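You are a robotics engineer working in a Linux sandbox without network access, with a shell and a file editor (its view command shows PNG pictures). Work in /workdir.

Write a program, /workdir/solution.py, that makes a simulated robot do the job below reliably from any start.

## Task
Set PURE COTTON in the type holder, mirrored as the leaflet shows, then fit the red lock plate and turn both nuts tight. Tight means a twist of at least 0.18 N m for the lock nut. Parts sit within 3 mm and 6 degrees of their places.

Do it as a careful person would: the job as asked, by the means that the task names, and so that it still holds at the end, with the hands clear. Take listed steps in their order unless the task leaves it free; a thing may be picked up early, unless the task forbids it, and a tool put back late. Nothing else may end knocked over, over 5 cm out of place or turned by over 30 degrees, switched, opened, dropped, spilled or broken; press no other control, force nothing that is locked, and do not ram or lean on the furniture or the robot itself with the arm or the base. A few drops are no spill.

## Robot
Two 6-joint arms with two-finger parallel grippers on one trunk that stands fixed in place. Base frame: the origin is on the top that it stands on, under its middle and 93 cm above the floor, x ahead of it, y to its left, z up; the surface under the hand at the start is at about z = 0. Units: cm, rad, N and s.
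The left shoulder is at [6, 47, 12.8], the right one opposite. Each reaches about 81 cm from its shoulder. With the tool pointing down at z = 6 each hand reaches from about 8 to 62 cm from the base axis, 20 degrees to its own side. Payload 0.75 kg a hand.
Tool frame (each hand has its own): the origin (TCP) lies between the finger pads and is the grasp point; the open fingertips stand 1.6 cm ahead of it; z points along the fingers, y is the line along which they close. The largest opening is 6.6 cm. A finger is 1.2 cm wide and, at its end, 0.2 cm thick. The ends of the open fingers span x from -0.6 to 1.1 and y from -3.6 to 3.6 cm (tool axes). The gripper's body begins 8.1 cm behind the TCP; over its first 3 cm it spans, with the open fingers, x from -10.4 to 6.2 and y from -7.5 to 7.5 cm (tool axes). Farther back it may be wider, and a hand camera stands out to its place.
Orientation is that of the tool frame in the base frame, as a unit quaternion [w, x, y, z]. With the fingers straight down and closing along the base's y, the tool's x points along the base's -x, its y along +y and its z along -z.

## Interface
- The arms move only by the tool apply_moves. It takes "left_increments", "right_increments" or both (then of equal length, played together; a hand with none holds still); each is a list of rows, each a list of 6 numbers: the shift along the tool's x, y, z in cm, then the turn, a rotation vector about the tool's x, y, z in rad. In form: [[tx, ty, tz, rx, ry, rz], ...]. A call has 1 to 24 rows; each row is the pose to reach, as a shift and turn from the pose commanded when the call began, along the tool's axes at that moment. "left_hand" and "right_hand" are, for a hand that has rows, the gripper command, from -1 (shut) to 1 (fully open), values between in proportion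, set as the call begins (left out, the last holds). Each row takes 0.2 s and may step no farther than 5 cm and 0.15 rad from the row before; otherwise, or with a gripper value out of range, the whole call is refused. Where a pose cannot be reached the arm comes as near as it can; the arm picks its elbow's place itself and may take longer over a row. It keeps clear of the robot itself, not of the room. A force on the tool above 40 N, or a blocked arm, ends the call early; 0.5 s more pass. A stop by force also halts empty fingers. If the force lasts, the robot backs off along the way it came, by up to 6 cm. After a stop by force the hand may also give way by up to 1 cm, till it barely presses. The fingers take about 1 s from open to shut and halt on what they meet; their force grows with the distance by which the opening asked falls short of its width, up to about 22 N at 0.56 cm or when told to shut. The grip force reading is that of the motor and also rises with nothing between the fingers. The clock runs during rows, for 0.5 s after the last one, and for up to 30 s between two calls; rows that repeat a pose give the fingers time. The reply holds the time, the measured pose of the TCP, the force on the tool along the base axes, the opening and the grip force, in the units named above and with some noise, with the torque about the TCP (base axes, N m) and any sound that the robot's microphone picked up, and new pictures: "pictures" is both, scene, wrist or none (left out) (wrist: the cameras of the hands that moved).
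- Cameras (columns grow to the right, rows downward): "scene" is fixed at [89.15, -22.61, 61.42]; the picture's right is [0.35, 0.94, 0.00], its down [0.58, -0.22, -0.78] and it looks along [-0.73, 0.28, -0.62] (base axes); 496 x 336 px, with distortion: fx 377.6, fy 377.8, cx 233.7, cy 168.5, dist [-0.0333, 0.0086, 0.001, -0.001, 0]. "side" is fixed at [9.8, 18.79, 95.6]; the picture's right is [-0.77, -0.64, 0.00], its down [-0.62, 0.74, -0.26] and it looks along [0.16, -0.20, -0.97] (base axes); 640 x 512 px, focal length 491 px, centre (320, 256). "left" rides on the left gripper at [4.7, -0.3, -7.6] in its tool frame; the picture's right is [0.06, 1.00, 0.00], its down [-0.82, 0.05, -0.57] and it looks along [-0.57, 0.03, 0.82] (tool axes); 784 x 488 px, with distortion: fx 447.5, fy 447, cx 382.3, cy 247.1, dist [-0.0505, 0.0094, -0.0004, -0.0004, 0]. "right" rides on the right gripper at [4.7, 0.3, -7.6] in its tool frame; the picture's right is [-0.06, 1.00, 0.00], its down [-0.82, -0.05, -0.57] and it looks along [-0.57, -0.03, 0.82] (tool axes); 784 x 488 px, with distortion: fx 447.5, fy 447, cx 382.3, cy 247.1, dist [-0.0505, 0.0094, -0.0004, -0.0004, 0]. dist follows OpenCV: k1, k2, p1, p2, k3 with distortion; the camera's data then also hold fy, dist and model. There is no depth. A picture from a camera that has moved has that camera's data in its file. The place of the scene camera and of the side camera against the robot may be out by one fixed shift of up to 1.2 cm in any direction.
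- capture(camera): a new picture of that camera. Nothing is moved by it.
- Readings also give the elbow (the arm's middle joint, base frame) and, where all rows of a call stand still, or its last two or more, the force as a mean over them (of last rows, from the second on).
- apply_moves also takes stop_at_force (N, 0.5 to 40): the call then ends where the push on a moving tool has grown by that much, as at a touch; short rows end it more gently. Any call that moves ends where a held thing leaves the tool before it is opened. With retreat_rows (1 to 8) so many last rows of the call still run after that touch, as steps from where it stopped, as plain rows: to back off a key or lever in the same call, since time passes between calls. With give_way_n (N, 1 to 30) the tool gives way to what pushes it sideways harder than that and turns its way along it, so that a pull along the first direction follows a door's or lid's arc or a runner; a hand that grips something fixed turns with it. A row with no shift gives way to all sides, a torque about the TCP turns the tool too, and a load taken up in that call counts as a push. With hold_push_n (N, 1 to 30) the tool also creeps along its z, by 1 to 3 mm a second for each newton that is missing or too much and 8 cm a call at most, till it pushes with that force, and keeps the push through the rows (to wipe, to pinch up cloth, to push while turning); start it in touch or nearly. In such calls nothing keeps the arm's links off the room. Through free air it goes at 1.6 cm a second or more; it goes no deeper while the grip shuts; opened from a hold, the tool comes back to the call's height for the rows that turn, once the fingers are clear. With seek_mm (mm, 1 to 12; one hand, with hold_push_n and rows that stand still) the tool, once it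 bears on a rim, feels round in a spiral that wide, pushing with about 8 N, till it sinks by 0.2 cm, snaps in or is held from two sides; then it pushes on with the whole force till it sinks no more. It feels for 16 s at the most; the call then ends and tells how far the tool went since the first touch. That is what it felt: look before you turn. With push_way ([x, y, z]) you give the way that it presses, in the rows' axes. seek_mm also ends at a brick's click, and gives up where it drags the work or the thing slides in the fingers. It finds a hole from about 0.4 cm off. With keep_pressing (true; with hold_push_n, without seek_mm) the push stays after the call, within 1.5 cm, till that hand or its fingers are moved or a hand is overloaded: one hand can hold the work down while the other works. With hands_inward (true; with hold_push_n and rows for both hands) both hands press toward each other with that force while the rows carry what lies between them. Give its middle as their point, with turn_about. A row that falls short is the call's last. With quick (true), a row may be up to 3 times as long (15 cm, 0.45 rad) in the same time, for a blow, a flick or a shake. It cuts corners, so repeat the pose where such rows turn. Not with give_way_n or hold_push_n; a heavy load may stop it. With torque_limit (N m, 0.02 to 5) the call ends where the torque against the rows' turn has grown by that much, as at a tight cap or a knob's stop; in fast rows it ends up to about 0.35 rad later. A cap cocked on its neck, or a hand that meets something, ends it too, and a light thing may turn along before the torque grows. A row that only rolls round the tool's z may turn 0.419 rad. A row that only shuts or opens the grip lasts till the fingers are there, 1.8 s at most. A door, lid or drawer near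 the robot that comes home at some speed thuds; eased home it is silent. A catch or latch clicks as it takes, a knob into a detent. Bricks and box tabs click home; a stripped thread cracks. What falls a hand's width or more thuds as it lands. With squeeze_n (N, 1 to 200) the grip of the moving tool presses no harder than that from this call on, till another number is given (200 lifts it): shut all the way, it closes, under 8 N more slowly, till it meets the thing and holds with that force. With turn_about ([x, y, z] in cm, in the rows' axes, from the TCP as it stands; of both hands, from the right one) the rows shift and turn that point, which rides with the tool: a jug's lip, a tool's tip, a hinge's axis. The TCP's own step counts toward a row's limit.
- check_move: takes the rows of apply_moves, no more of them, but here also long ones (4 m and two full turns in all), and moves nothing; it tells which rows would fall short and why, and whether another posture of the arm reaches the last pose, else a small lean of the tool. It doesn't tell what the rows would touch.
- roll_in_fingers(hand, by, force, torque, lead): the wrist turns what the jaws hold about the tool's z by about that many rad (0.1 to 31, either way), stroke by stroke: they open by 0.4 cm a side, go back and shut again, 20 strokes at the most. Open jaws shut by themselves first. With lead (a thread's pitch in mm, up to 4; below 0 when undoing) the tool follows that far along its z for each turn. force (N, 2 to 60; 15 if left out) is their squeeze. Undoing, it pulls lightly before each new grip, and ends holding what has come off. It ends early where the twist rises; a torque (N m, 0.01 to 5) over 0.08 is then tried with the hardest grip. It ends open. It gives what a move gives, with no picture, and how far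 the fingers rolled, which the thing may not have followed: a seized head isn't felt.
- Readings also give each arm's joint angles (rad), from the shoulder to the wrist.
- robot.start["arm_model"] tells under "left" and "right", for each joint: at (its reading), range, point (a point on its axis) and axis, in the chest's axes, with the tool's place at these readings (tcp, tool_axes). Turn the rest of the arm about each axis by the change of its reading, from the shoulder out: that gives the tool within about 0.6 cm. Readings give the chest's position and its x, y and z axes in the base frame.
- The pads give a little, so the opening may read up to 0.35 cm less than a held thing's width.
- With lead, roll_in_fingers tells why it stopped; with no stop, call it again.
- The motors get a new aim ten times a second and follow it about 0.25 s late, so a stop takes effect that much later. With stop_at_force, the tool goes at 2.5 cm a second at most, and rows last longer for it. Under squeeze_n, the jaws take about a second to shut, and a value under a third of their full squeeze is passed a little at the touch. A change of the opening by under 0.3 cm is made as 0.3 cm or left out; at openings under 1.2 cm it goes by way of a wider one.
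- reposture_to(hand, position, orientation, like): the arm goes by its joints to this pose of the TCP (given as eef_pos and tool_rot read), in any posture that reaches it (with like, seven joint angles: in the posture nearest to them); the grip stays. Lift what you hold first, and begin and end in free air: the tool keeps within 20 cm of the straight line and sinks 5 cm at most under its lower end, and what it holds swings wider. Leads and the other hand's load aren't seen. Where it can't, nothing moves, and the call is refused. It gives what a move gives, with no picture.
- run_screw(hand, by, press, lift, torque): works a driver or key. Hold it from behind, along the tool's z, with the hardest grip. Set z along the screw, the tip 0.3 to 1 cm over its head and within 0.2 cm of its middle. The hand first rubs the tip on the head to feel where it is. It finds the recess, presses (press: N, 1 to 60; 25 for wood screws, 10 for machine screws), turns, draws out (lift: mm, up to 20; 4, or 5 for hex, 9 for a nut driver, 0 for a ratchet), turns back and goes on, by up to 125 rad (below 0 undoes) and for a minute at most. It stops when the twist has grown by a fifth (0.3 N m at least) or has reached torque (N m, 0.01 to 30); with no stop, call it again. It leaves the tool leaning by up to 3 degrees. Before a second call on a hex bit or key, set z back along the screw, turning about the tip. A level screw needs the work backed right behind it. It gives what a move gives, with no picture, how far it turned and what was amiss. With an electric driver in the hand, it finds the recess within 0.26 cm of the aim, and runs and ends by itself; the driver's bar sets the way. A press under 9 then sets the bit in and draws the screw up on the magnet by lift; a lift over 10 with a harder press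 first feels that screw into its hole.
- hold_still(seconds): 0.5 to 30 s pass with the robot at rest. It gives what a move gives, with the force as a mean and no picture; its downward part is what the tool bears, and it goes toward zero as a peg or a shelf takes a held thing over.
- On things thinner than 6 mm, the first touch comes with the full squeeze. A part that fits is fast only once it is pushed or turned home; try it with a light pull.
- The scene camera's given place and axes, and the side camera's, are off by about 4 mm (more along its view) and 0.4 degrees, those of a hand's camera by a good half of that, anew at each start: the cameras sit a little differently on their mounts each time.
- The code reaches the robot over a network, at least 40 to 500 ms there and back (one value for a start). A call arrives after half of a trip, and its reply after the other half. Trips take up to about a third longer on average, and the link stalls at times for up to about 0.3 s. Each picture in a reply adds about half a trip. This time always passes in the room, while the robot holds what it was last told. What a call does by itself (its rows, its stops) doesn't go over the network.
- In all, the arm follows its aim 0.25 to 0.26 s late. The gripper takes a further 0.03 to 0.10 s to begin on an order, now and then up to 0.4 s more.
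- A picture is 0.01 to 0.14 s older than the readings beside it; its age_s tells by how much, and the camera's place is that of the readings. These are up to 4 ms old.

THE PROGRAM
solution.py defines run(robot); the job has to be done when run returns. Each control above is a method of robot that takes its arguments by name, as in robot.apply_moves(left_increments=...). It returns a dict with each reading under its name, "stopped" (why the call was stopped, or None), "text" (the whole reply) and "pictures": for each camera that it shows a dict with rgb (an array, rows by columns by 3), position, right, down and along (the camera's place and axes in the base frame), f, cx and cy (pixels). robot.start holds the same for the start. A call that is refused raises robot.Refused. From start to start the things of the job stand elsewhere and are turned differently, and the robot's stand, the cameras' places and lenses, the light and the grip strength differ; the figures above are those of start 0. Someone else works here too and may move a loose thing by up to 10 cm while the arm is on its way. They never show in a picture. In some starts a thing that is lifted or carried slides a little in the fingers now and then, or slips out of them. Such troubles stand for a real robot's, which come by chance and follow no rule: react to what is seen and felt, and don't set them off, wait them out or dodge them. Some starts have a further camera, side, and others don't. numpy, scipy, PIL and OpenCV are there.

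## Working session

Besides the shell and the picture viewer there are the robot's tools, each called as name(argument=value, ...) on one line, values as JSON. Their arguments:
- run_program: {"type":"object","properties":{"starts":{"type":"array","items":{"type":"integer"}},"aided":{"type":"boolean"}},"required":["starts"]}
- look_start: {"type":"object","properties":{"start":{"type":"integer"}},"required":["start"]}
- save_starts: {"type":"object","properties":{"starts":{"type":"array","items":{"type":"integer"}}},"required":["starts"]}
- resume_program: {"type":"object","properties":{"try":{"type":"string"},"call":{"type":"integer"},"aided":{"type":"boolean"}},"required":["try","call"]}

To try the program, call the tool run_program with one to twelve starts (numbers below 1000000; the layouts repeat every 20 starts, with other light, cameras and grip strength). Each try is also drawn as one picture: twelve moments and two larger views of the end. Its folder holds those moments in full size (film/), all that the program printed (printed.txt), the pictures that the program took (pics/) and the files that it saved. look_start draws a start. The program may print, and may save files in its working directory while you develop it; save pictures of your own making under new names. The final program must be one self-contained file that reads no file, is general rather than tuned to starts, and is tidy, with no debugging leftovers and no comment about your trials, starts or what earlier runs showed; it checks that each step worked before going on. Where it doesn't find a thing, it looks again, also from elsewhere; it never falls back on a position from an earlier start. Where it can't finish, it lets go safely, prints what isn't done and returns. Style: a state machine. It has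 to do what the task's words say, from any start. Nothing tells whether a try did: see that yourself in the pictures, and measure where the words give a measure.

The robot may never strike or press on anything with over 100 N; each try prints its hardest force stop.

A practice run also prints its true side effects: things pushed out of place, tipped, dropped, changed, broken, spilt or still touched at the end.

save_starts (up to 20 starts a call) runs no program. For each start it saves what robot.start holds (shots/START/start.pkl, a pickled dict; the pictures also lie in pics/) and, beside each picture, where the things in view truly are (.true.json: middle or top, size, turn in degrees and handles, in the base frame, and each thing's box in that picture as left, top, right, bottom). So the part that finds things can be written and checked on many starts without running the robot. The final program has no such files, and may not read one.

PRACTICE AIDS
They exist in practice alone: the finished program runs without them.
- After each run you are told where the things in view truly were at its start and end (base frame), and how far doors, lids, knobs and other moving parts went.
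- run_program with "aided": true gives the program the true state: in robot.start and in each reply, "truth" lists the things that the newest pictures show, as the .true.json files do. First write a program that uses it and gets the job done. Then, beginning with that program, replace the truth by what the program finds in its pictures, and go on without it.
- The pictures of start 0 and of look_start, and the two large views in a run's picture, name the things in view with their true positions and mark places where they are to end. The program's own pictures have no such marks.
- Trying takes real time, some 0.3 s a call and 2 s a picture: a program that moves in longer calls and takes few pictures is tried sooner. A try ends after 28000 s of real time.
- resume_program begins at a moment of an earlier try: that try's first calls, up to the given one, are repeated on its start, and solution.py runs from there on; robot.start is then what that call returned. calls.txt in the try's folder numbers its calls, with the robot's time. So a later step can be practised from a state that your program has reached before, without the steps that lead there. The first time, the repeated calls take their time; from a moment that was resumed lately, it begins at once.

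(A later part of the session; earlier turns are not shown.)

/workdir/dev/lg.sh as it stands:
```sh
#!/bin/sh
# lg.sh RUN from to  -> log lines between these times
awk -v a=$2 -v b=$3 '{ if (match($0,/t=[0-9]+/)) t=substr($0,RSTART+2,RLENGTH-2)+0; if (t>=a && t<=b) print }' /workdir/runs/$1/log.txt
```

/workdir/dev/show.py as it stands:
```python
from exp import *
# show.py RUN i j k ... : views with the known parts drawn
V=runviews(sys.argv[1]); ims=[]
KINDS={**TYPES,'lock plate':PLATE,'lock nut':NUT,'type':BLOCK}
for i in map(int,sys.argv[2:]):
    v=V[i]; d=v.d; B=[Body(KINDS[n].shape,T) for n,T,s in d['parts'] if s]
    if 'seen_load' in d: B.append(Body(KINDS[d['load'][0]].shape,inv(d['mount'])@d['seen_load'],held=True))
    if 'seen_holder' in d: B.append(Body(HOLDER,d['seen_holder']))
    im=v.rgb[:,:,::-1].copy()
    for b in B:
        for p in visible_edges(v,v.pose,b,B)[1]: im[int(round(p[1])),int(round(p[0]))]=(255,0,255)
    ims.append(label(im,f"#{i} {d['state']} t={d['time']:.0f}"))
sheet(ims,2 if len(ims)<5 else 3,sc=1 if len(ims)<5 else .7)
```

View /workdir/view/a.png

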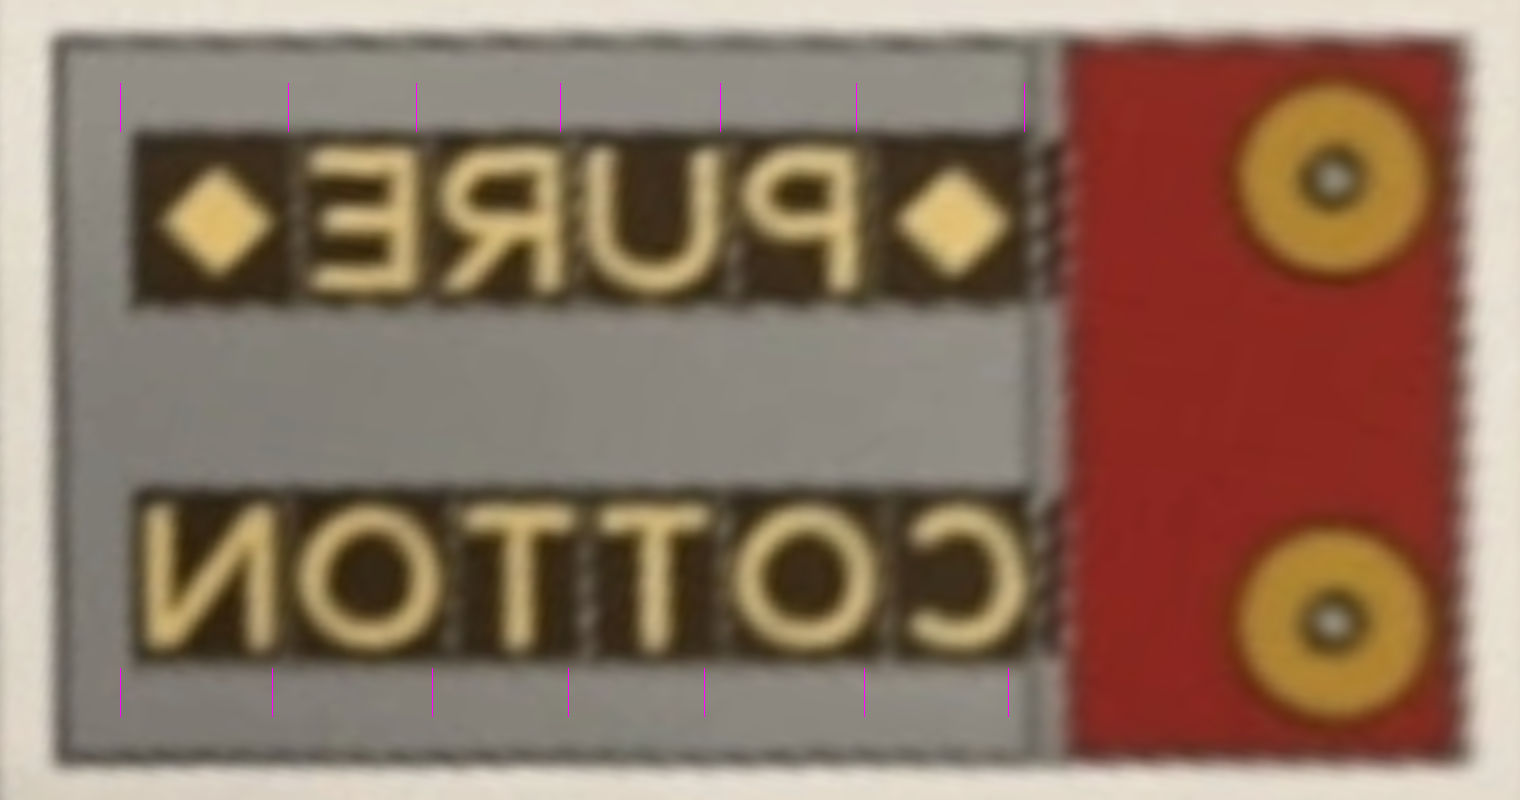

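run_program(starts=[126,127,128,129,131,134], aided=true)

```text
start 126: the program ran to its end; ended at 1424 s after 737 calls; force stops 0; side effects: none; picture: runs/024_start126/film.png
truly, at the start (base frame, cm): type holder middle [39.1, -6.1, 2.7], turned -96.0 degrees; diamond type middle [23.8, -0.7, 2.3], turned 30.0 degrees; letter e type middle [52.3, -16.7, 2.3], turned -24.0 degrees; letter r type middle [29.0, 19.2, 2.3], turned 39.0 degrees; letter u type middle [23.1, -21.8, 2.3], turned -14.0 degrees; letter p type middle [55.9, -5.9, 0.9], turned 72.0 degrees; diamond type middle [47.7, -11.4, 2.3], turned 97.0 degrees; letter n type middle [18.3, -17.0, 1.1], turned -70.0 degrees; letter o type middle [42.3, 9.9, 2.3], turned -62.0 degrees; letter t type middle [30.6, -10.9, 2.3], turned -31.0 degrees; letter t type middle [33.4, 14.3, 2.3], turned 66.0 degrees; letter o type middle [49.1, -6.2, 2.3], turned 123.0 degrees; letter c type middle [26.1, 5.8, 2.3], turned 113.0 degrees; lock plate middle [50.9, 10.3, 1.6], turned 177.0 degrees; lock nut middle [43.9, 20.6, 1.8], turned 98.0 degrees; lock nut middle [48.6, 19.3, 1.8], turned -154.0 degrees
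truly, at the end (base frame, cm): type holder middle [39.0, -6.0, 2.7], turned -97.0 degrees; diamond type middle [42.0, 0.6, 3.3], turned 83.0 degrees; letter e type middle [41.8, -1.3, 3.3], turned -97.0 degrees; letter r type middle [41.6, -2.9, 3.3], turned -97.0 degrees; letter u type middle [41.4, -4.8, 3.3], turned -97.0 degrees; letter p type middle [41.2, -6.6, 3.3], turned -97.0 degrees; diamond type middle [40.9, -8.5, 3.3], turned 83.0 degrees; letter n type middle [37.6, 1.2, 3.3], turned 83.0 degrees; letter o type middle [36.7, -6.2, 3.3], turned -97.0 degrees; letter t type middle [37.1, -2.6, 3.3], turned -97.0 degrees; letter t type middle [36.9, -4.3, 3.3], turned -97.0 degrees; letter o type middle [37.3, -0.8, 3.3], turned 83.0 degrees; letter c type middle [36.5, -8.1, 3.3], turned -97.0 degrees; lock plate middle [38.2, -12.1, 2.5], turned -96.0 degrees; lock nut middle [40.9, -13.4, 3.6], turned 58.0 degrees; lock nut middle [35.4, -12.8, 3.6], turned 117.0 degrees
[511] put_aside: the N slipped out of the right hand
[1424] The type is set, the plate is fitted and both nuts are tight.

start 127: the program ran to its end; ended at 1551 s after 733 calls; force stops 0; side effects: none; picture: runs/024_start127/film.png
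truly, at the start (base frame, cm): type holder middle [29.0, -4.4, 2.7], turned -90.0 degrees; diamond type middle [18.1, 0.7, 2.3], turned 166.0 degrees; letter e type middle [30.3, -30.0, 0.8], turned -83.0 degrees; letter r type middle [13.6, 17.1, 0.9], turned 83.0 degrees; letter u type middle [41.0, -19.4, 2.3], turned 55.0 degrees; letter p type middle [19.9, 16.3, 2.3], turned 117.0 degrees; diamond type middle [35.0, -16.7, 2.3], turned 113.0 degrees; letter n type middle [20.6, -15.7, 2.3], turned -108.0 degrees; letter o type middle [40.2, -13.9, 2.3], turned 57.0 degrees; letter t type middle [39.9, -27.3, 2.3], turned 23.0 degrees; letter t type middle [47.9, 12.3, 2.3], turned 34.0 degrees; letter o type middle [18.8, 11.2, 2.3], turned 68.0 degrees; letter c type middle [39.3, 15.1, 2.3], turned -36.0 degrees; lock plate middle [27.8, 12.2, 1.6], turned -175.0 degrees; lock nut middle [37.6, -7.8, 1.8], turned -172.0 degrees; lock nut middle [47.2, -3.4, 1.8], turned -30.0 degrees
truly, at the end (base frame, cm): type holder middle [28.9, -3.7, 2.7], turned -91.0 degrees; diamond type middle [31.2, 3.1, 3.3], turned -91.0 degrees; letter e type middle [31.2, 1.3, 3.3], turned -91.0 degrees; letter r type middle [31.2, -0.4, 3.3], turned -91.0 degrees; letter u type middle [31.2, -2.3, 3.3], turned -91.0 degrees; letter p type middle [31.2, -4.1, 3.3], turned -91.0 degrees; diamond type middle [31.1, -6.0, 3.3], turned 89.0 degrees; letter n type middle [26.8, 3.3, 3.3], turned -91.0 degrees; letter o type middle [26.7, 1.3, 3.3], turned 89.0 degrees; letter t type middle [26.7, -0.6, 3.3], turned -91.0 degrees; letter t type middle [26.7, -2.3, 3.3], turned -91.0 degrees; letter o type middle [26.7, -4.1, 3.3], turned 89.0 degrees; letter c type middle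 [26.6, -6.1, 3.3], turned -90.0 degrees; lock plate middle [28.9, -9.9, 2.5], turned -90.0 degrees; lock nut middle [31.6, -10.9, 3.6], turned 175.0 degrees; lock nut middle [26.0, -10.9, 3.6], turned 46.0 degrees
[865] set_part: the lock plate does not go in
[896] set_part: the lock plate does not go in
[933] set_part: the lock plate does not go in
[999] set_part: the lock plate does not go in
[1030] set_part: the lock plate does not go in
[1068] set_part: the lock plate does not go in
[1550] The type is set, the plate is fitted and both nuts are tight.

start 128: the program ran to its end; ended at 1548 s after 770 calls; force stops 0; side effects: none; picture: runs/024_start128/film.png
truly, at the start (base frame, cm): type holder middle [29.0, -4.4, 2.7], turned -90.0 degrees; diamond type middle [36.9, -14.7, 2.3], turned -7.0 degrees; letter e type middle [48.2, -12.2, 2.3], turned 42.0 degrees; letter r type middle [18.3, -1.3, 2.3], turned -72.0 degrees; letter u type middle [13.2, -11.8, 1.1], turned 77.0 degrees; letter p type middle [47.1, -6.4, 2.3], turned 63.0 degrees; diamond type middle [13.3, -23.6, 1.1], turned -119.0 degrees; letter n type middle [21.9, -21.6, 2.3], turned 129.0 degrees; letter o type middle [24.7, 11.2, 2.3], turned 47.0 degrees; letter t type middle [43.1, -20.3, 2.3], turned 56.0 degrees; letter t type middle [40.5, 17.1, 2.3], turned -101.0 degrees; letter o type middle [28.8, -30.1, 1.1], turned 148.0 degrees; letter c type middle [13.4, -4.8, 0.9], turned -176.0 degrees; lock plate middle [43.0, 2.1, 1.6], turned -54.0 degrees; lock nut middle [20.3, -11.8, 1.8], turned 159.0 degrees; lock nut middle [30.7, -23.3, 1.8], turned 95.0 degrees
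truly, at the end (base frame, cm): type holder middle [28.9, -3.9, 2.7], turned -92.0 degrees; diamond type middle [31.4, 2.8, 3.3], turned 88.0 degrees; letter e type middle [31.3, 1.0, 3.3], turned -92.0 degrees; letter r type middle [31.3, -0.7, 3.3], turned -92.0 degrees; letter u type middle [31.2, -2.6, 3.3], turned -92.0 degrees; letter p type middle [31.2, -4.4, 3.3], turned -92.0 degrees; diamond type middle [31.1, -6.4, 3.3], turned -92.0 degrees; letter n type middle [26.9, 3.1, 3.3], turned 88.0 degrees; letter o type middle [26.8, 1.1, 3.3], turned 88.0 degrees; letter t type middle [26.8, -0.8, 3.3], turned -92.0 degrees; letter t type middle [26.7, -2.4, 3.3], turned -92.0 degrees; letter o type middle [26.7, -4.3, 3.3], turned 88.0 degrees; letter c type middle [26.6, -6.3, 3.3], turned -92.0 degrees; lock plate middle [28.8, -10.1, 2.5], turned -92.0 degrees; lock nut middle [31.5, -11.2, 3.6], turned 136.0 degrees; lock nut middle [25.9, -11.0, 3.6], turned 85.0 degrees
[311] pick: the diamond slipped out of the right hand
[545] pick: the type slipped out of the right hand
[1548] The type is set, the plate is fitted and both nuts are tight.

start 129: the program ran to its end; ended at 1270 s after 659 calls; force stops 0; side effects: none; picture: runs/024_start129/film.png
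truly, at the start (base frame, cm): type holder middle [34.0, 0.6, 2.7], turned -90.0 degrees; diamond type middle [37.0, 19.2, 2.3], turned 178.0 degrees; letter e type middle [26.5, 1.7, 2.3], turned 134.0 degrees; letter r type middle [55.6, 12.1, 0.9], turned -103.0 degrees; letter u type middle [28.1, -15.7, 2.3], turned 75.0 degrees; letter p type middle [18.8, -9.3, 1.1], turned -90.0 degrees; diamond type middle [47.0, -21.3, 2.3], turned 7.0 degrees; letter n type middle [23.8, -6.0, 2.3], turned 65.0 degrees; letter o type middle [22.3, 1.1, 2.3], turned 172.0 degrees; letter t type middle [38.8, -21.8, 2.3], turned 72.0 degrees; letter t type middle [53.6, -0.3, 2.3], turned 15.0 degrees; letter o type middle [33.7, -21.8, 2.3], turned 10.0 degrees; letter c type middle [22.7, 20.4, 2.3], turned 116.0 degrees; lock plate middle [45.9, 3.0, 1.6], turned -107.0 degrees; lock nut middle [31.7, 14.3, 1.8], turned 8.0 degrees; lock nut middle [35.4, -16.1, 1.8], turned -97.0 degrees
truly, at the end (base frame, cm): type holder middle [33.8, 0.9, 2.7], turned -91.0 degrees; diamond type middle [36.2, 7.7, 3.3], turned -91.0 degrees; letter e type middle [36.1, 5.9, 3.3], turned -91.0 degrees; letter r type middle [36.1, 4.2, 3.3], turned -91.0 degrees; letter u type middle [36.0, 2.3, 3.3], turned -91.0 degrees; letter p type middle [36.0, 0.5, 3.3], turned -91.0 degrees; diamond type middle [36.0, -1.5, 3.3], turned 89.0 degrees; letter n type middle [31.6, 7.9, 3.3], turned 89.0 degrees; letter o type middle [31.7, 5.9, 3.3], turned -91.0 degrees; letter t type middle [31.6, 4.1, 3.3], turned -91.0 degrees; letter t type middle [31.5, 2.4, 3.3], turned -91.0 degrees; letter o type middle [31.5, 0.5, 3.3], turned 89.0 degrees; letter c type middle [31.4, -1.4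, 3.3], turned -91.0 degrees; lock plate middle [33.6, -5.2, 2.5], turned -91.0 degrees; lock nut middle [30.8, -6.2, 3.6], turned 10.0 degrees; lock nut middle [36.4, -6.3, 3.6], turned -92.0 degrees
[828] set_part: the lock nut has not gone in
[841] set_part: the lock nut has not gone in
[1270] The type is set, the plate is fitted and both nuts are tight.

start 131: the program ran to its end; ended at 1357 s after 659 calls; force stops 0; side effects: none; picture: runs/024_start131/film.png
truly, at the start (base frame, cm): type holder middle [27.4, -0.4, 2.7], turned -76.0 degrees; diamond type middle [52.1, 12.2, 2.3], turned 94.0 degrees; letter e type middle [53.6, -13.4, 2.3], turned -40.0 degrees; letter r type middle [45.8, 17.7, 2.3], turned 18.0 degrees; letter u type middle [32.8, -25.1, 1.1], turned -22.0 degrees; letter p type middle [40.1, -0.8, 2.3], turned -83.0 degrees; diamond type middle [39.5, -15.5, 2.3], turned -74.0 degrees; letter n type middle [41.5, -25.0, 1.0], turned -27.0 degrees; letter o type middle [37.4, -6.8, 2.3], turned 47.0 degrees; letter t type middle [34.8, -16.7, 2.3], turned -104.0 degrees; letter t type middle [46.6, 23.2, 2.3], turned 97.0 degrees; letter o type middle [28.4, -14.9, 2.3], turned 96.0 degrees; letter c type middle [50.0, 17.2, 2.3], turned -111.0 degrees; lock plate middle [47.5, 5.8, 1.6], turned 81.0 degrees; lock nut middle [40.3, 20.1, 1.8], turned 108.0 degrees; lock nut middle [22.3, 11.9, 1.8], turned -178.0 degrees
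truly, at the end (base frame, cm): type holder middle [27.1, -0.6, 2.7], turned -79.0 degrees; diamond type middle [27.9, 6.6, 3.3], turned 101.0 degrees; letter e type middle [28.3, 4.8, 3.3], turned -79.0 degrees; letter r type middle [28.6, 3.1, 3.3], turned -79.0 degrees; letter u type middle [29.0, 1.3, 3.3], turned -79.0 degrees; letter p type middle [29.4, -0.5, 3.3], turned -79.0 degrees; diamond type middle [29.8, -2.4, 3.3], turned -79.0 degrees; letter n type middle [23.5, 5.8, 3.3], turned -79.0 degrees; letter o type middle [25.0, -1.5, 3.3], turned 101.0 degrees; letter t type middle [24.6, 0.4, 3.3], turned -79.0 degrees; letter t type middle [24.2, 2.0, 3.3], turned -79.0 degrees; letter o type middle [23.9, 3.8, 3.3], turned 101.0 degrees; letter c type middle [25.3, -3.4, 3.3], turned -79.0 degrees; lock plate middle [28.3, -6.6, 2.5], turned -79.0 degrees; lock nut middle [25.8, -8.2, 3.6], turned 19.0 degrees; lock nut middle [31.2, -7.1, 3.6], turned 82.0 degrees
[368] pick: the N slipped out of the right hand
[1356] The type is set, the plate is fitted and both nuts are tight.

start 134: the program ran to its end; ended at 1180 s after 627 calls; force stops 0; side effects: none; picture: runs/024_start134/film.png
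truly, at the start (base frame, cm): type holder middle [27.4, -3.7, 2.7], turned -26.0 degrees; diamond type middle [18.6, 21.0, 1.0], turned 156.0 degrees; letter e type middle [46.0, -18.2, 2.3], turned -28.0 degrees; letter r type middle [30.5, 25.7, 0.9], turned 62.0 degrees; letter u type middle [28.6, 10.6, 2.3], turned 99.0 degrees; letter p type middle [51.7, -1.0, 2.3], turned 76.0 degrees; diamond type middle [46.3, -13.8, 2.3], turned 90.0 degrees; letter n type middle [40.9, -24.8, 1.0], turned 71.0 degrees; letter o type middle [47.8, 13.0, 2.3], turned 28.0 degrees; letter t type middle [42.6, -7.3, 2.3], turned 52.0 degrees; letter t type middle [50.1, 16.9, 2.3], turned -13.0 degrees; letter o type middle [42.7, 1.1, 2.3], turned 71.0 degrees; letter c type middle [36.0, 21.3, 2.3], turned 177.0 degrees; lock plate middle [21.2, 10.3, 1.6], turned 2.0 degrees; lock nut middle [38.2, 11.3, 1.8], turned -55.0 degrees; lock nut middle [52.7, 9.2, 1.8], turned -176.0 degrees
truly, at the end (base frame, cm): type holder middle [27.2, -3.6, 2.7], turned -29.0 degrees; diamond type middle [30.3, -2.8, 3.3], turned -28.0 degrees; letter e type middle [23.8, 0.7, 3.3], turned -29.0 degrees; letter r type middle [25.3, -0.1, 3.3], turned -29.0 degrees; letter u type middle [27.0, -1.0, 3.3], turned -29.0 degrees; letter p type middle [28.6, -1.8, 3.3], turned -29.0 degrees; diamond type middle [22.2, 1.6, 3.3], turned 151.0 degrees; letter n type middle [20.0, -2.3, 3.3], turned 151.0 degrees; letter o type middle [26.5, -5.8, 3.3], turned -28.0 degrees; letter t type middle [23.4, -4.1, 3.3], turned -28.0 degrees; letter t type middle [24.8, -4.9, 3.3], turned -28.0 degrees; letter o type middle [21.7, -3.2, 3.3], turned 152.0 degrees; letter c type middle [28.2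, -6.8, 3.3], turned -28.0 degrees; lock plate middle [32.6, -6.6, 2.5], turned -29.0 degrees; lock nut middle [32.1, -9.5, 3.6], turned -95.0 degrees; lock nut middle [34.8, -4.6, 3.6], turned 117.0 degrees
[1180] The type is set, the plate is fitted and both nuts are tight.
```

```bash
cd /workdir; dev/lg.sh 024_start127 815 1140 | grep -v "^ *nudge\|^ *steer" | cut -c1-170; dev/lg.sh 024_start127 835 866 | cut -c1-150
```

```text
   look #104 right t=818
      holder 0.85 off [ 0.02  0.01 -0.05  0.15  0.78 -0.17] at [29.27 -3.69] -90.9 true [29.0, -3.7] -91.0
      place P 0.82 n79 off [-0.01  0.01  0.   -0.01 -0.01  0.03]
      place diamond 0.89 n65 off [-0.    0.01 -0.   -0.01  0.    0.19]
      place O 0.87 n113 off [ 0.05 -0.01  0.    0.01  0.04 -0.8 ]
      place C 0.93 n100 off [ 0.23 -0.03 -0.04 -0.26 -0.72  0.28]
approach t=818 cpu=50 right
   right lock plate@[27.95 12.23  1.58]y-175t0 -> place tooltilt 20 open 6.6 cost 2.6
   look #105 right t=823
      searched 0.64 n134 moved [-0.    0.    0.01 -0.12 -0.01 -0.01]
      confirm lock plate@[27.97 12.25  1.67]y5t0
pick t=823 cpu=51 right
         shut gap 4.82 gf 32.5
set_part t=836 cpu=51 right
   look #106 right t=840
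      load 0.65 n137 vs plan [ 0.01 -0.01  0.17  0.12  0.22 -0.01] gap 4.82
      holder 0.87 off [-0.02 -0.06  0.04 -0.38  0.3   0.6 ] at [29.21 -3.68] -90.3 true [29.0, -3.7] -91.0
   look #107 right t=846
      load 0.67 n140 vs plan [ 0.01  0.02  0.17 -0.08  0.32  0.01] gap 4.82
      holder 0.88 off [ 0.05  0.08  0.09 -0.05  0.36 -0.08] at [29.29 -3.72] -90.4 true [29.0, -3.7] -91.0
set_part: the lock plate does not go in
recover t=865 cpu=52 right
choose_for_load t=868 cpu=53 right
set_part t=868 cpu=53 right
   look #108 right t=870
      load 0.68 n142 vs plan [ 0.   -0.01  0.01 -0.38 -0.12 -0.  ] gap 4.82
      holder 0.87 off [-0.02 -0.    0.01 -0.37  0.25 -0.07] at [29.29 -3.71] -90.4 true [29.0, -3.7] -91.0
   look #109 right t=874
      load 0.68 n142 vs plan [ 0.   -0.01  0.01 -0.38 -0.13  0.01] gap 4.82
      holder 0.88 off [ 0.02 -0.06  0.05 -0.13  0.21  0.32] at [29.23 -3.72] -90.1 true [29.0, -3.7] -91.0
set_part: the lock plate does not go in
recover t=896 cpu=54 right
choose_for_load t=900 cpu=54 right
set_part t=900 cpu=54 right
   look #110 right t=902
      load 0.69 n144 vs plan [ 0.   -0.    0.01 -0.34 -0.15 -0.03] gap 4.82
      holder 0.87 off [-0.02  0.08  0.07 -0.41  0.36 -0.31] at [29.31 -3.7 ] -90.4 true [29.0, -3.7] -91.0
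   look #111 right t=906
      load 0.68 n144 vs plan [ 0.   -0.    0.01 -0.33 -0.14 -0.02] gap 4.82
      holder 0.87 off [-0.03 -0.01  0.08 -0.05  0.43  0.14] at [29.3  -3.68] -90.3 true [29.0, -3.7] -91.0
set_part: the lock plate does not go in
recover t=933 cpu=56 right
choose_for_load t=936 cpu=56 right
put_aside t=936 cpu=56 right
   look #112 right t=940
      load 0.65 n142 vs plan [ 0.   -0.04  0.02 -0.33 -0.16 -0.03] gap 4.82
   look #113 right t=949
approach t=949 cpu=57 right
   right lock plate@[27.12 12.3   1.72]y-35t0 -> place tooltilt 20 open 6.6 cost 2.2
   look #114 right t=952
      searched 0.66 n135 moved [-0.    0.    0.01 -0.12 -0.   -0.  ]
      confirm lock plate@[27.13 12.23  1.67]y-35t0
pick t=952 cpu=57 right
         shut gap 4.82 gf 32.8
set_part t=963 cpu=57 right
   look #115 right t=966
      load 0.64 n128 vs plan [ 0.02  0.01 -0.07  0.05  0.09  0.04] gap 4.82
      holder 0.87 off [ 0.02 -0.06  0.02 -0.39  0.27 -0.1 ] at [29.25 -3.7 ] -90.4 true [29.0, -3.7] -91.0
   look #116 right t=970
      load 0.63 n128 vs plan [ 0.01  0.01 -0.07  0.04  0.09  0.05] gap 4.82
      holder 0.88 off [ 0.01  0.    0.04 -0.2   0.29 -0.03] at [29.25 -3.7 ] -90.4 true [29.0, -3.7] -91.0
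set_part: the lock plate does not go in
recover t=999 cpu=59 right
choose_for_load t=1003 cpu=59 right
set_part t=1003 cpu=59 right
   look #117 right t=1005
      load 0.64 n123 vs plan [ 0.   -0.01 -0.27 -0.75 -0.15 -0.15] gap 4.82
      holder 0.86 off [-0.04  0.05  0.06 -0.32  0.35  0.04] at [29.3  -3.66] -90.4 true [29.0, -3.7] -91.0
   look #118 right t=1008
      load 0.64 n123 vs plan [ 0.   -0.01 -0.27 -0.78 -0.21 -0.18] gap 4.82
      holder 0.88 off [ 0.04 -0.04  0.05 -0.16  0.27 -0.04] at [29.26 -3.7 ] -90.4 true [29.0, -3.7] -91.0
set_part: the lock plate does not go in
recover t=1030 cpu=61 right
choose_for_load t=1034 cpu=61 right
set_part t=1034 cpu=61 right
   look #119 right t=1036
      load 0.64 n127 vs plan [ 0.02 -0.    0.07 -0.17 -1.05  0.07] gap 4.82
      holder 0.86 off [ 0.    0.02  0.05 -0.52  0.34 -0.16] at [29.28 -3.7 ] -90.6 true [29.0, -3.7] -91.0
   look #120 right t=1040
      load 0.65 n127 vs plan [ 0.02 -0.01  0.07 -0.17 -1.35  0.04] gap 4.82
      holder 0.88 off [ 0.02  0.    0.01 -0.13  0.21  0.17] at [29.29 -3.72] -90.4 true [29.0, -3.7] -91.0
set_part: the lock plate does not go in
recover t=1068 cpu=62 right
choose_for_load t=1072 cpu=62 right
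put_aside t=1072 cpu=63 right
   look #121 right t=1076
      load 0.63 n126 vs plan [ 0.01 -0.04  0.06  0.23 -0.59 -0.01] gap 4.82
   look #122 right t=1085
approach t=1085 cpu=63 right
   right lock plate@[27.19 12.2   1.64]y-35t0 -> place tooltilt 20 open 6.6 cost 2.2
   look #123 right t=1088
      searched 0.95 n135 moved [ 0.   -0.65  0.01  0.22  0.03 -0.04]
      confirm lock plate@[27.23 12.23  1.65]y145t0
pick t=1088 cpu=64 right
         shut gap 4.82 gf 32.7
set_part t=1099 cpu=64 right
   look #124 right t=1104
      load 0.89 n129 vs plan [-0.01  0.01 -0.05 -0.18  0.02  0.09] gap 4.82
      holder 0.84 off [-0.09 -0.09  0.06  0.21  0.09 -0.16] at [29.2  -3.63] -90.6 true [29.0, -3.6] -91.0
   look #125 right t=1109
      load 0.89 n129 vs plan [-0.    0.02 -0.05 -0.2   0.08  0.09] gap 4.82
      holder 0.86 off [ 0.1  -0.02 -0.   -0.09 -0.19 -0.03] at [29.18 -3.73] -90.6 true [29.0, -3.6] -91.0
   look #126 right t=1117
      load 0.90 n129 vs plan [-0.    0.02 -0.05 -0.16 -0.02  0.12] gap 4.82
      holder 0.82 off [-0.11  0.01  0.08 -0.11  0.08  0.33] at [29.19 -3.62] -90.3 true [29.0, -3.7] -91.0
release t=1117 cpu=65 right
   look #127 right t=1125
      holder 0.87 off [-0.08 -0.   -0.    0.06  0.31 -0.26] at [29.18 -3.54] -90.5 true [29.0, -3.7] -91.0
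      place lock plate 0.88 n95 off [ 0.   -0.   -0.   -0.01 -0.01  0.22]
approach t=1125 cpu=66 right
   right lock nut@[37.79 -7.89  1.76]y0t0 -> place tooltilt 0 open 4.5 cost 0.4
   look #128 right t=1129
      searched 0.69 n90 moved [-0.05  0.02 -0.25 -0.06 -0.14  0.  ]
      confirm lock nut@[37.72 -7.77  1.49]y0t0
pick t=1129 cpu=66 right
         shut gap 2.34 gf 33.3
set_part t=1140 cpu=66 right
         nudge miss [ 0.01  0.13 -0.22]  F [ 4. -1. -5.] t=836
set_part t=836 cpu=51 right
   look #106 right t=840
      load 0.65 n137 vs plan [ 0.01 -0.01  0.17  0.12  0.22 -0.01] gap 4.82
      holder 0.87 off [-0.02 -0.06  0.04 -0.38  0.3   0.6 ] at [29.21 -3.68] -90.3 true [29.0, -3.7] -91.0
         nudge miss [ 0.27 -0.14 -0.46]  F [ 1. -1. -3.] t=844
         nudge miss [ 0.12  0.01 -0.2 ]  F [ 3. -1. -3.] t=846
        steer [ 0.12  0.01 -0.2 ]
   look #107 right t=846
      load 0.67 n140 vs plan [ 0.01  0.02  0.17 -0.08  0.32  0.01] gap 4.82
      holder 0.88 off [ 0.05  0.08  0.09 -0.05  0.36 -0.08] at [29.29 -3.72] -90.4 true [29.0, -3.7] -91.0
         nudge miss [-0.18  0.13  0.15]  F [-2.  1. -1.] t=849
         nudge miss [-0.11  0.1   0.01] trim F [-4.  1. -2.] t=850
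         nudge miss [-0.06 -0.16 -0.09] trim F [-5.  2. -1.] t=852
         nudge miss [ 0.08 -0.    0.04] trim F [-4.  2. -1.] t=854
        steer [ 0.02 -0.02  0.07]
         nudge miss [-0.09  0.11  0.52]  F [-7.  2.  9.] t=856
         nudge miss [-0.1   0.03  0.01] trim F [-4.  1.  1.] t=858
         nudge miss [-0.04  0.   -0.05] trim F [-9.  4.  2.] t=859
        steer [-0.04  0.05 -0.07]
         nudge miss [-0.03  0.05  0.45]  F [-9.  3.  7.] t=861
        steer [-0.03  0.05  0.  ]
         nudge miss [-0.06  0.05  0.51]  F [ 3. -2.  8.] t=863
        steer [-0.06  0.05  0.  ]
         nudge miss [-0.05  0.01  0.42]  F [ 6. -4. 10.] t=865
        steer [-0.05  0.01  0.  ]
set_part: the lock plate does not go in
recover t=865 cpu=52 right
```

```bash
cd /workdir/dev && python3 show.py 024_start127 106 105 114 124
```

```text
(no output)
```

View /workdir/view/a.png

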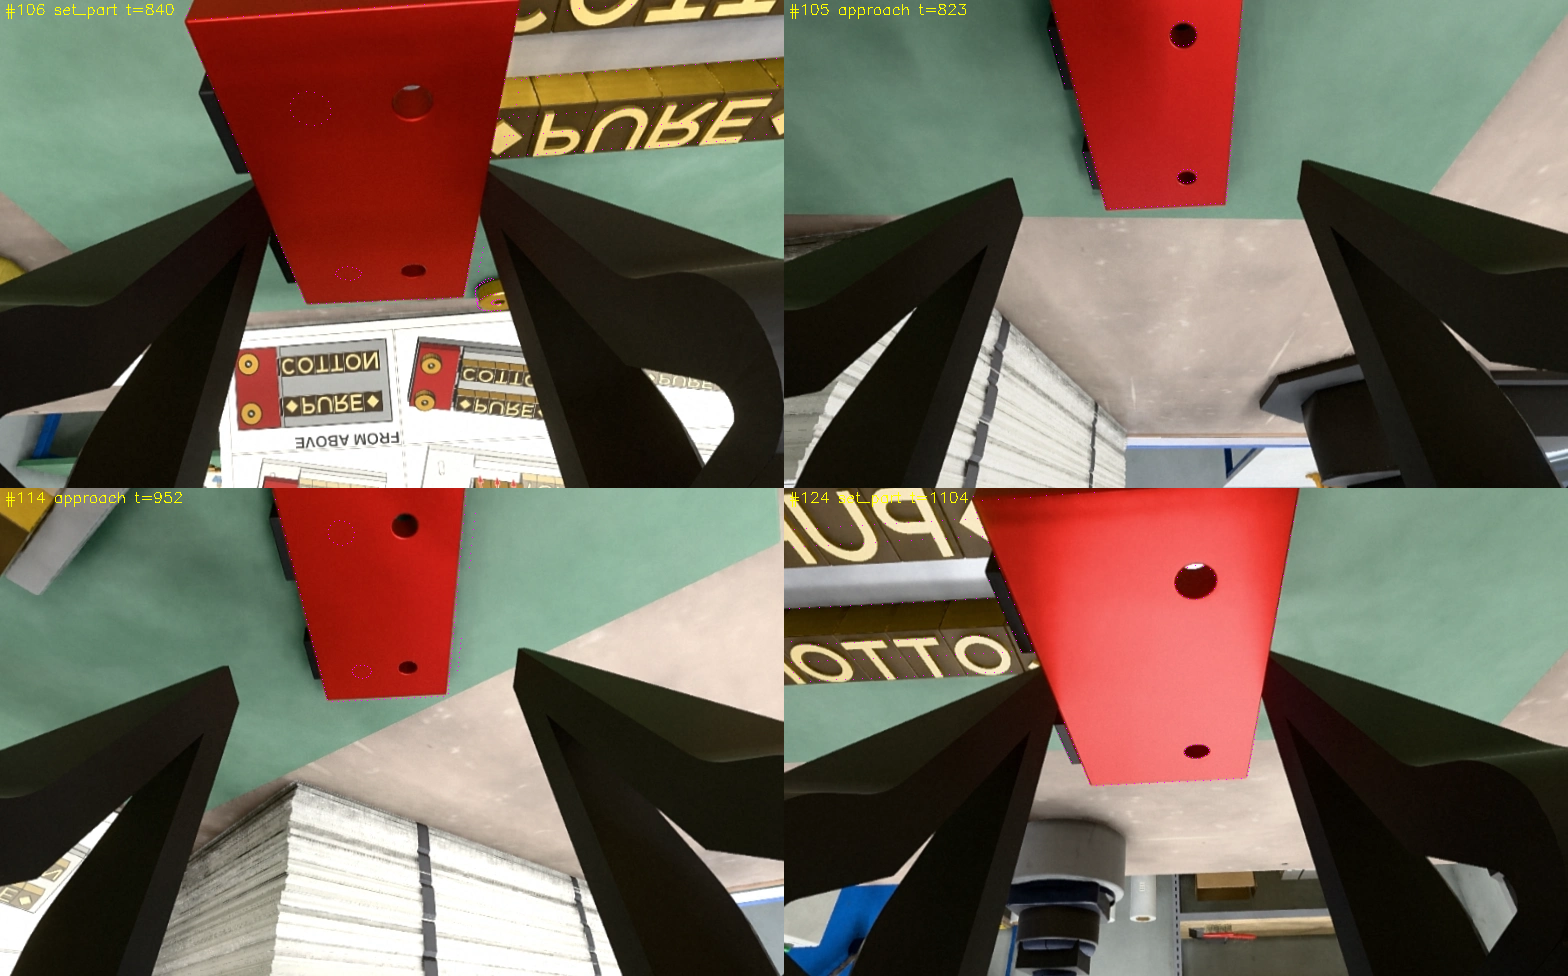

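```bash
cd /workdir && dev/lg.sh 024_start129 795 890 | cut -c1-150
```

```text
   look #112 left t=795
      searched 0.80 n89 moved [-0.    0.   -0.   -0.03  0.1  -0.  ]
      confirm lock nut@[31.32 14.48  1.76]y-0t0
approach t=795 cpu=72 left
   left lock nut@[31.32 14.48  1.76]y-0t0 -> place tooltilt 10 open 4.5 cost 1.4
   look #113 left t=798
      searched 0.72 n76 moved [-0.01  0.   -0.12  0.09  0.03 -0.  ]
      confirm lock nut@[31.31 14.51  1.62]y0t0
pick t=798 cpu=73 left
         nudge miss [-0.29 -0.2  -0.32]  F [-4. -3. -2.] t=801
         nudge miss [ 0.07 -0.06  0.08]  F [ 2. -0.  0.] t=802
        steer [ 0.07 -0.06  0.08]
         nudge miss [-0.01 -0.03  0.05]  F [-2. -3.  1.] t=804
        steer [-0.01 -0.03  0.05]
         shut gap 2.35 gf 26.8
         nudge miss [ 0.03  0.01 -0.48]  F [ 4.  3. -2.] t=808
set_part t=808 cpu=73 left
   look #114 left t=811
      load 0.81 n57 vs plan [ 0.01 -0.04  0.02  3.28 -0.13 -0.01] gap 2.35
      holder 0.84 off [-0.06 -0.02  0.14  0.45  0.21 -0.35] at [33.65  1.15] -89.6 true [34.0, 1.1] -90.0
         nudge miss [ 0.05 -0.1  -0.3 ]  F [12.  6.  0.] t=814
        steer [ 0.05 -0.1  -0.3 ]
   look #115 left t=814
      load 0.81 n57 vs plan [ 0.01  0.07 -0.06  7.62 -0.21 -0.01] gap 2.35
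      holder 0.83 off [-0.05 -0.01  0.2   0.69  0.61  0.04] at [33.65  1.2 ] -89.6 true [34.0, 1.1] -90.0
         nudge miss [-0.06 -0.09 -0.27]  F [-2. -2. -4.] t=816
         nudge miss [ 0.02  0.09 -0.04]  F [11.  6. -2.] t=817
         nudge miss [-0.03 -0.04  0.1 ] trim F [ 4.  1. -2.] t=819
        steer [-0.   -0.04  0.06]
         nudge miss [0.05 0.1  0.36]  F [-9. -5. -3.] t=820
         nudge miss [0.05 0.01 0.02] trim F [ 1.  0. -1.] t=822
         nudge miss [-0.06 -0.12 -0.02] trim F [-9. -4. -4.] t=823
        steer [-0.05 -0.11 -0.03]
         nudge miss [-0.05  0.2   0.23]  F [-1. -0. -2.] t=825
         nudge miss [-0.04  0.14  0.24]  F [-11.  -6.  -3.] t=826
         nudge miss [0.08 0.04 0.26]  F [3. 2. 2.] t=828
        steer [0.08 0.04 0.26]
   look #116 left t=828
      load 0.80 n57 vs plan [ 0.01  0.07 -0.06  7.71 -0.3  -0.01] gap 2.35
      holder 0.87 off [0.02 0.01 0.18 0.48 0.3  0.06] at [33.65  1.18] -89.5 true [34.0, 1.1] -90.0
set_part: the lock nut has not gone in
recover t=828 cpu=74 left
         nudge miss [ 0.04  0.07 -0.68]  F [13.  7.  2.] t=832
choose_for_load t=832 cpu=75 left
set_part t=832 cpu=75 left
   look #117 left t=834
      load 0.81 n57 vs plan [ 0.    0.   -0.02  0.26 -0.11  0.  ] gap 2.35
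      holder 0.85 off [ 0.01  0.    0.11  0.34  0.14 -0.09] at [33.66  1.17] -89.6 true [34.0, 1.1] -90.0
         nudge miss [-0.12 -0.08 -0.07]  F [-2. -1. -2.] t=837
        steer [-0.12 -0.08 -0.07]
   look #118 left t=837
      load 0.80 n57 vs plan [ 0.01  0.01 -0.06  0.37 -0.18  0.  ] gap 2.35
      holder 0.87 off [-0.01 -0.01  0.1   0.42  0.01  0.06] at [33.64  1.17] -89.5 true [34.0, 1.1] -90.0
         nudge miss [ 0.05 -0.05  0.08]  F [ 3.  2. -1.] t=839
        steer [ 0.05 -0.05  0.08]
         nudge miss [ 0.01 -0.05  0.18]  F [-3. -1. -2.] t=841
        steer [ 0.01 -0.05  0.18]
   look #119 left t=841
      load 0.74 n57 vs plan [ 0.02 -0.05  0.18 -0.35 -0.1  -0.  ] gap 2.33
      holder 0.87 off [-0.03  0.02  0.15  0.47  0.28 -0.07] at [33.67  1.2 ] -89.6 true [34.0, 1.1] -90.0
set_part: the lock nut has not gone in
recover t=841 cpu=76 left
         nudge miss [ 0.04  0.03 -0.41]  F [-4. -2. -3.] t=845
choose_for_load t=845 cpu=76 left
set_part t=845 cpu=76 left
   look #120 left t=847
      load 0.81 n57 vs plan [ 0.   -0.    0.01 -0.07  0.04 -0.  ] gap 2.33
      holder 0.87 off [ 0.02 -0.02  0.11  0.37  0.19 -0.03] at [33.65  1.18] -89.6 true [34.0, 1.1] -90.0
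         nudge miss [-0.07  0.01 -0.26]  F [-1.  1. -2.] t=850
        steer [-0.07  0.01 -0.26]
   look #121 left t=850
      load 0.77 n57 vs plan [-0.    0.    0.    0.13  0.03 -0.  ] gap 2.33
      holder 0.88 off [ 0.03 -0.01  0.1   0.57  0.28  0.04] at [33.64  1.15] -89.6 true [34.0, 1.1] -90.0
         nudge miss [-0.05  0.09  0.17]  F [-8. -4. -4.] t=852
         nudge miss [ 0.05 -0.03  0.05] trim F [ 0. -0. -1.] t=853
        steer [ 0.01 -0.03  0.21]
         nudge miss [-0.03  0.09  0.16]  F [5. 3. 1.] t=855
         nudge miss [ 0.01 -0.02 -0.1 ] trim F [ 3.  1. -1.] t=856
        steer [-0.02 -0.02 -0.1 ]
         nudge miss [0.01 0.01 0.1 ]  F [6. 3. 1.] t=858
        steer [0.01 0.01 0.1 ]
   look #122 left t=858
      load 0.78 n57 vs plan [-0.01 -0.    0.01 -0.2  -0.02 -0.  ] gap 2.33
      holder 0.87 off [-0.02  0.02  0.16  0.52  0.47  0.04] at [33.66  1.17] -89.5 true [34.0, 1.1] -90.0
release t=858 cpu=78 left
         nudge miss [-0.03  0.01 -0.25]  F [ 3.  2. -1.] t=862
   look #123 left t=864
      holder 0.84 off [-0.02  0.04  0.1   0.4   0.03 -0.  ] at [33.71  1.19] -89.5 true [34.0, 1.1] -90.0
      place lock nut 0.76 n75 off [-0.04  0.02  0.51 -0.17 -0.16 -0.  ]
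reach_nut t=864 cpu=79 left
   look #124 right t=876
      holder 0.85 off [ 0.12 -0.1   0.03  0.29 -0.35  0.05] at [33.61  1.06] -89.5 true [34.0, 1.1] -90.0
         nudge miss [-0.17  0.08  0.03]  F [-7.  5.  1.] t=879
        steer [-0.17  0.08  0.03]
run_nut_down t=879 cpu=79 right
         roll -0.00 -> None q5 -2.60 twist 0.02 gap 4.81 z 6.72 t=880
   look #125 right t=880
      holder 0.82 off [-0.07 -0.02  0.1   0.1  -0.17 -0.07] at [33.58  1.13] -89.6 true [34.0, 1.1] -90.0
         nudge miss [ 0.15 -0.04  0.04]  F [ 5. -3. -2.] t=883
         nudge miss [-0.07 -0.03  0.1 ] trim F [-3.  1. -1.] t=884
        steer [-0.07 -0.08  0.14]
         shut gap 2.37 gf 26.8
```

```bash
cd /workdir && for x in "126 485 515" "128 290 315" "128 520 548" "131 345 372"; do set -- $x; echo == $1; dev/lg.sh 024_start$1 $2 $3 | cut -c1-170; done
```

```text
== 126
   look #71 right t=485
      identify 0.90 type@[ 18.3  -17.26   1.27]y19t1
      read_block type@[ 18.3  -17.26   1.27]y128t90 [2.16 1.85 2.16] [-0.95 -0.33 -0.  ] False
   look #72 right t=492
      identify 0.90 type@[ 18.27 -17.27   1.24]y19t0
      read_block N@[ 18.33 -17.46   1.14]y109t90 [1.9 2.2 2.3] [-0.95 -0.32 -0.  ] True
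approach t=492 cpu=67 right
   right N@[ 18.33 -17.46   1.14]y109t90 -> aside [27.56 -0.14  1.5 ] tilt 20 tooltilt 30 open 3.9 cost 7.7
   look #73 right t=499
      searched 0.88 n127 moved [ 0.22 -0.    0.03 -0.21 -0.1  -0.18]
      confirm N@[ 18.22 -17.26   1.13]y109t90
pick t=499 cpu=68 right
         nudge miss [0.04 0.04 0.07]  F [ 6.  1. -1.] t=502
         nudge miss [ 0.07 -0.03 -0.16]  F [-0.  1.  1.] t=503
        steer [ 0.07 -0.03 -0.16]
         nudge miss [ 0.    0.07 -0.02]  F [-1. -1. -0.] t=505
        steer [ 0.    0.07 -0.02]
         shut gap 1.81 gf 32.8
         nudge miss [ 0.22 -0.04 -0.45]  F [-4. -1. -6.] t=509
put_aside t=509 cpu=68 right
      reply: ['stopped in row 4 (right hand): the held thing left the tool; the commanded pose is now the measured one']
put_aside: the N slipped out of the right hand
recover t=511 cpu=68 right
begin_survey t=514 cpu=68 right
check_holder t=514 cpu=68 right
== 128
   look #45 right t=292
      identify 0.97 type@[ 13.07 -23.65   1.22]y61t1
      read_block diamond@[ 13.11 -23.56   1.12]y7t90 [2.1 2.2 2.3] [-0.87  0.49 -0.  ] True
approach t=292 cpu=24 right
   right diamond@[ 13.11 -23.56   1.12]y7t90 -> aside [20.76 -4.8   1.48] tilt 20 tooltilt 30 open 4.2 cost 8.9
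   look #46 right t=300
      searched 0.55 n97 moved [ 0.24 -0.   -0.13 -0.14 -0.05  0.01]
      confirm diamond@[ 13.22 -23.62   0.88]y162t90
pick t=300 cpu=25 right
         nudge miss [-0.14  0.21 -0.03]  F [ 3. -1.  1.] t=303
         nudge miss [ 0.01  0.   -0.16]  F [ 0.  0. -0.] t=304
        steer [ 0.01  0.   -0.16]
         nudge miss [-0.06  0.07  0.01]  F [0. 1. 1.] t=306
        steer [-0.06  0.07  0.01]
         shut gap 1.99 gf 28.8
      reply: ['stopped in row 6 (right hand): the held thing left the tool; the commanded pose is now the measured one']
pick: the diamond slipped out of the right hand
recover t=311 cpu=25 right
begin_survey t=314 cpu=25 right
check_holder t=314 cpu=25 right
== 128
   look #81 right t=520
   look #82 right t=526
      identify 0.95 type@[13.03 -4.79  1.12]y-11t1
      read_block type@[13.03 -4.79  1.12]y-46t90 [1.85 2.16 2.16] [-0.98  0.19  0.  ] True
approach t=526 cpu=47 right
   right type@[13.03 -4.79  1.12]y-46t90 -> aside [20.85  0.48  2.05] tilt 90 tooltilt 10 open 4.2 cost 22.9
   look #83 right t=533
      searched 0.95 n76 moved [-0.06  0.04  0.05  0.26 -0.14 -0.09]
      confirm type@[12.99 -4.75  1.06]y-158t90
pick t=533 cpu=47 right
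         nudge miss [ 0.09  0.17 -0.02]  F [ 3. -1. -1.] t=535
         nudge miss [ 0.05 -0.01 -0.22]  F [ 2. -0.  0.] t=537
        steer [ 0.05 -0.01 -0.22]
         nudge miss [-0.24 -0.    0.1 ]  F [-9.  2.  1.] t=539
         nudge miss [ 0.03  0.04 -0.01] trim F [ 2. -1. -2.] t=540
        steer [0.03 0.04 0.08]
         shut gap 2.11 gf 29.0
      reply: ['stopped in row 6 (right hand): the held thing left the tool; the commanded pose is now the measured one']
pick: the type slipped out of the right hand
recover t=545 cpu=47 right
begin_survey t=548 cpu=47 right
check_holder t=548 cpu=47 right
== 131
   look #49 right t=345
      load 0.95 n94 vs plan [ 0.04 -0.    0.18 -0.06  0.19 -0.25] gap 2.12
         nudge miss [-0.08 -0.05 -0.16]  F [-5.  5. -0.] t=348
        steer [-0.08 -0.05 -0.16]
         nudge miss [-0.25  0.04  0.04]  F [-11.   6.  -0.] t=350
        steer [-0.25  0.04  0.04]
         nudge miss [ 0.03 -0.04 -0.07]  F [-7.  3. -0.] t=354
   look #50 right t=354
approach t=354 cpu=32 right
   right N@[34.28  2.27  2.32]y-1t0 -> place tooltilt 0 open 4.2 cost 0.9
   look #51 right t=357
      searched 0.87 n129 moved [ 0.01 -0.    0.02  0.   -0.04 -0.07]
      confirm N@[34.15  2.2   2.31]y-1t0
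pick t=357 cpu=33 right
         nudge miss [-0.04 -0.02  0.29]  F [ 13. -14.  -3.] t=360
         nudge miss [-0.09 -0.04 -0.07]  F [-1.  1. -1.] t=361
        steer [-0.09 -0.04 -0.07]
         nudge miss [0.03 0.14 0.19]  F [ 13. -13.  -3.] t=363
        steer [0.03 0.14 0.19]
         shut gap 2.12 gf 33.1
      reply: ['stopped in row 6 (right hand): the held thing left the tool; the commanded pose is now the measured one']
pick: the N slipped out of the right hand
recover t=368 cpu=33 right
begin_survey t=371 cpu=33 right
check_holder t=371 cpu=33 right
```

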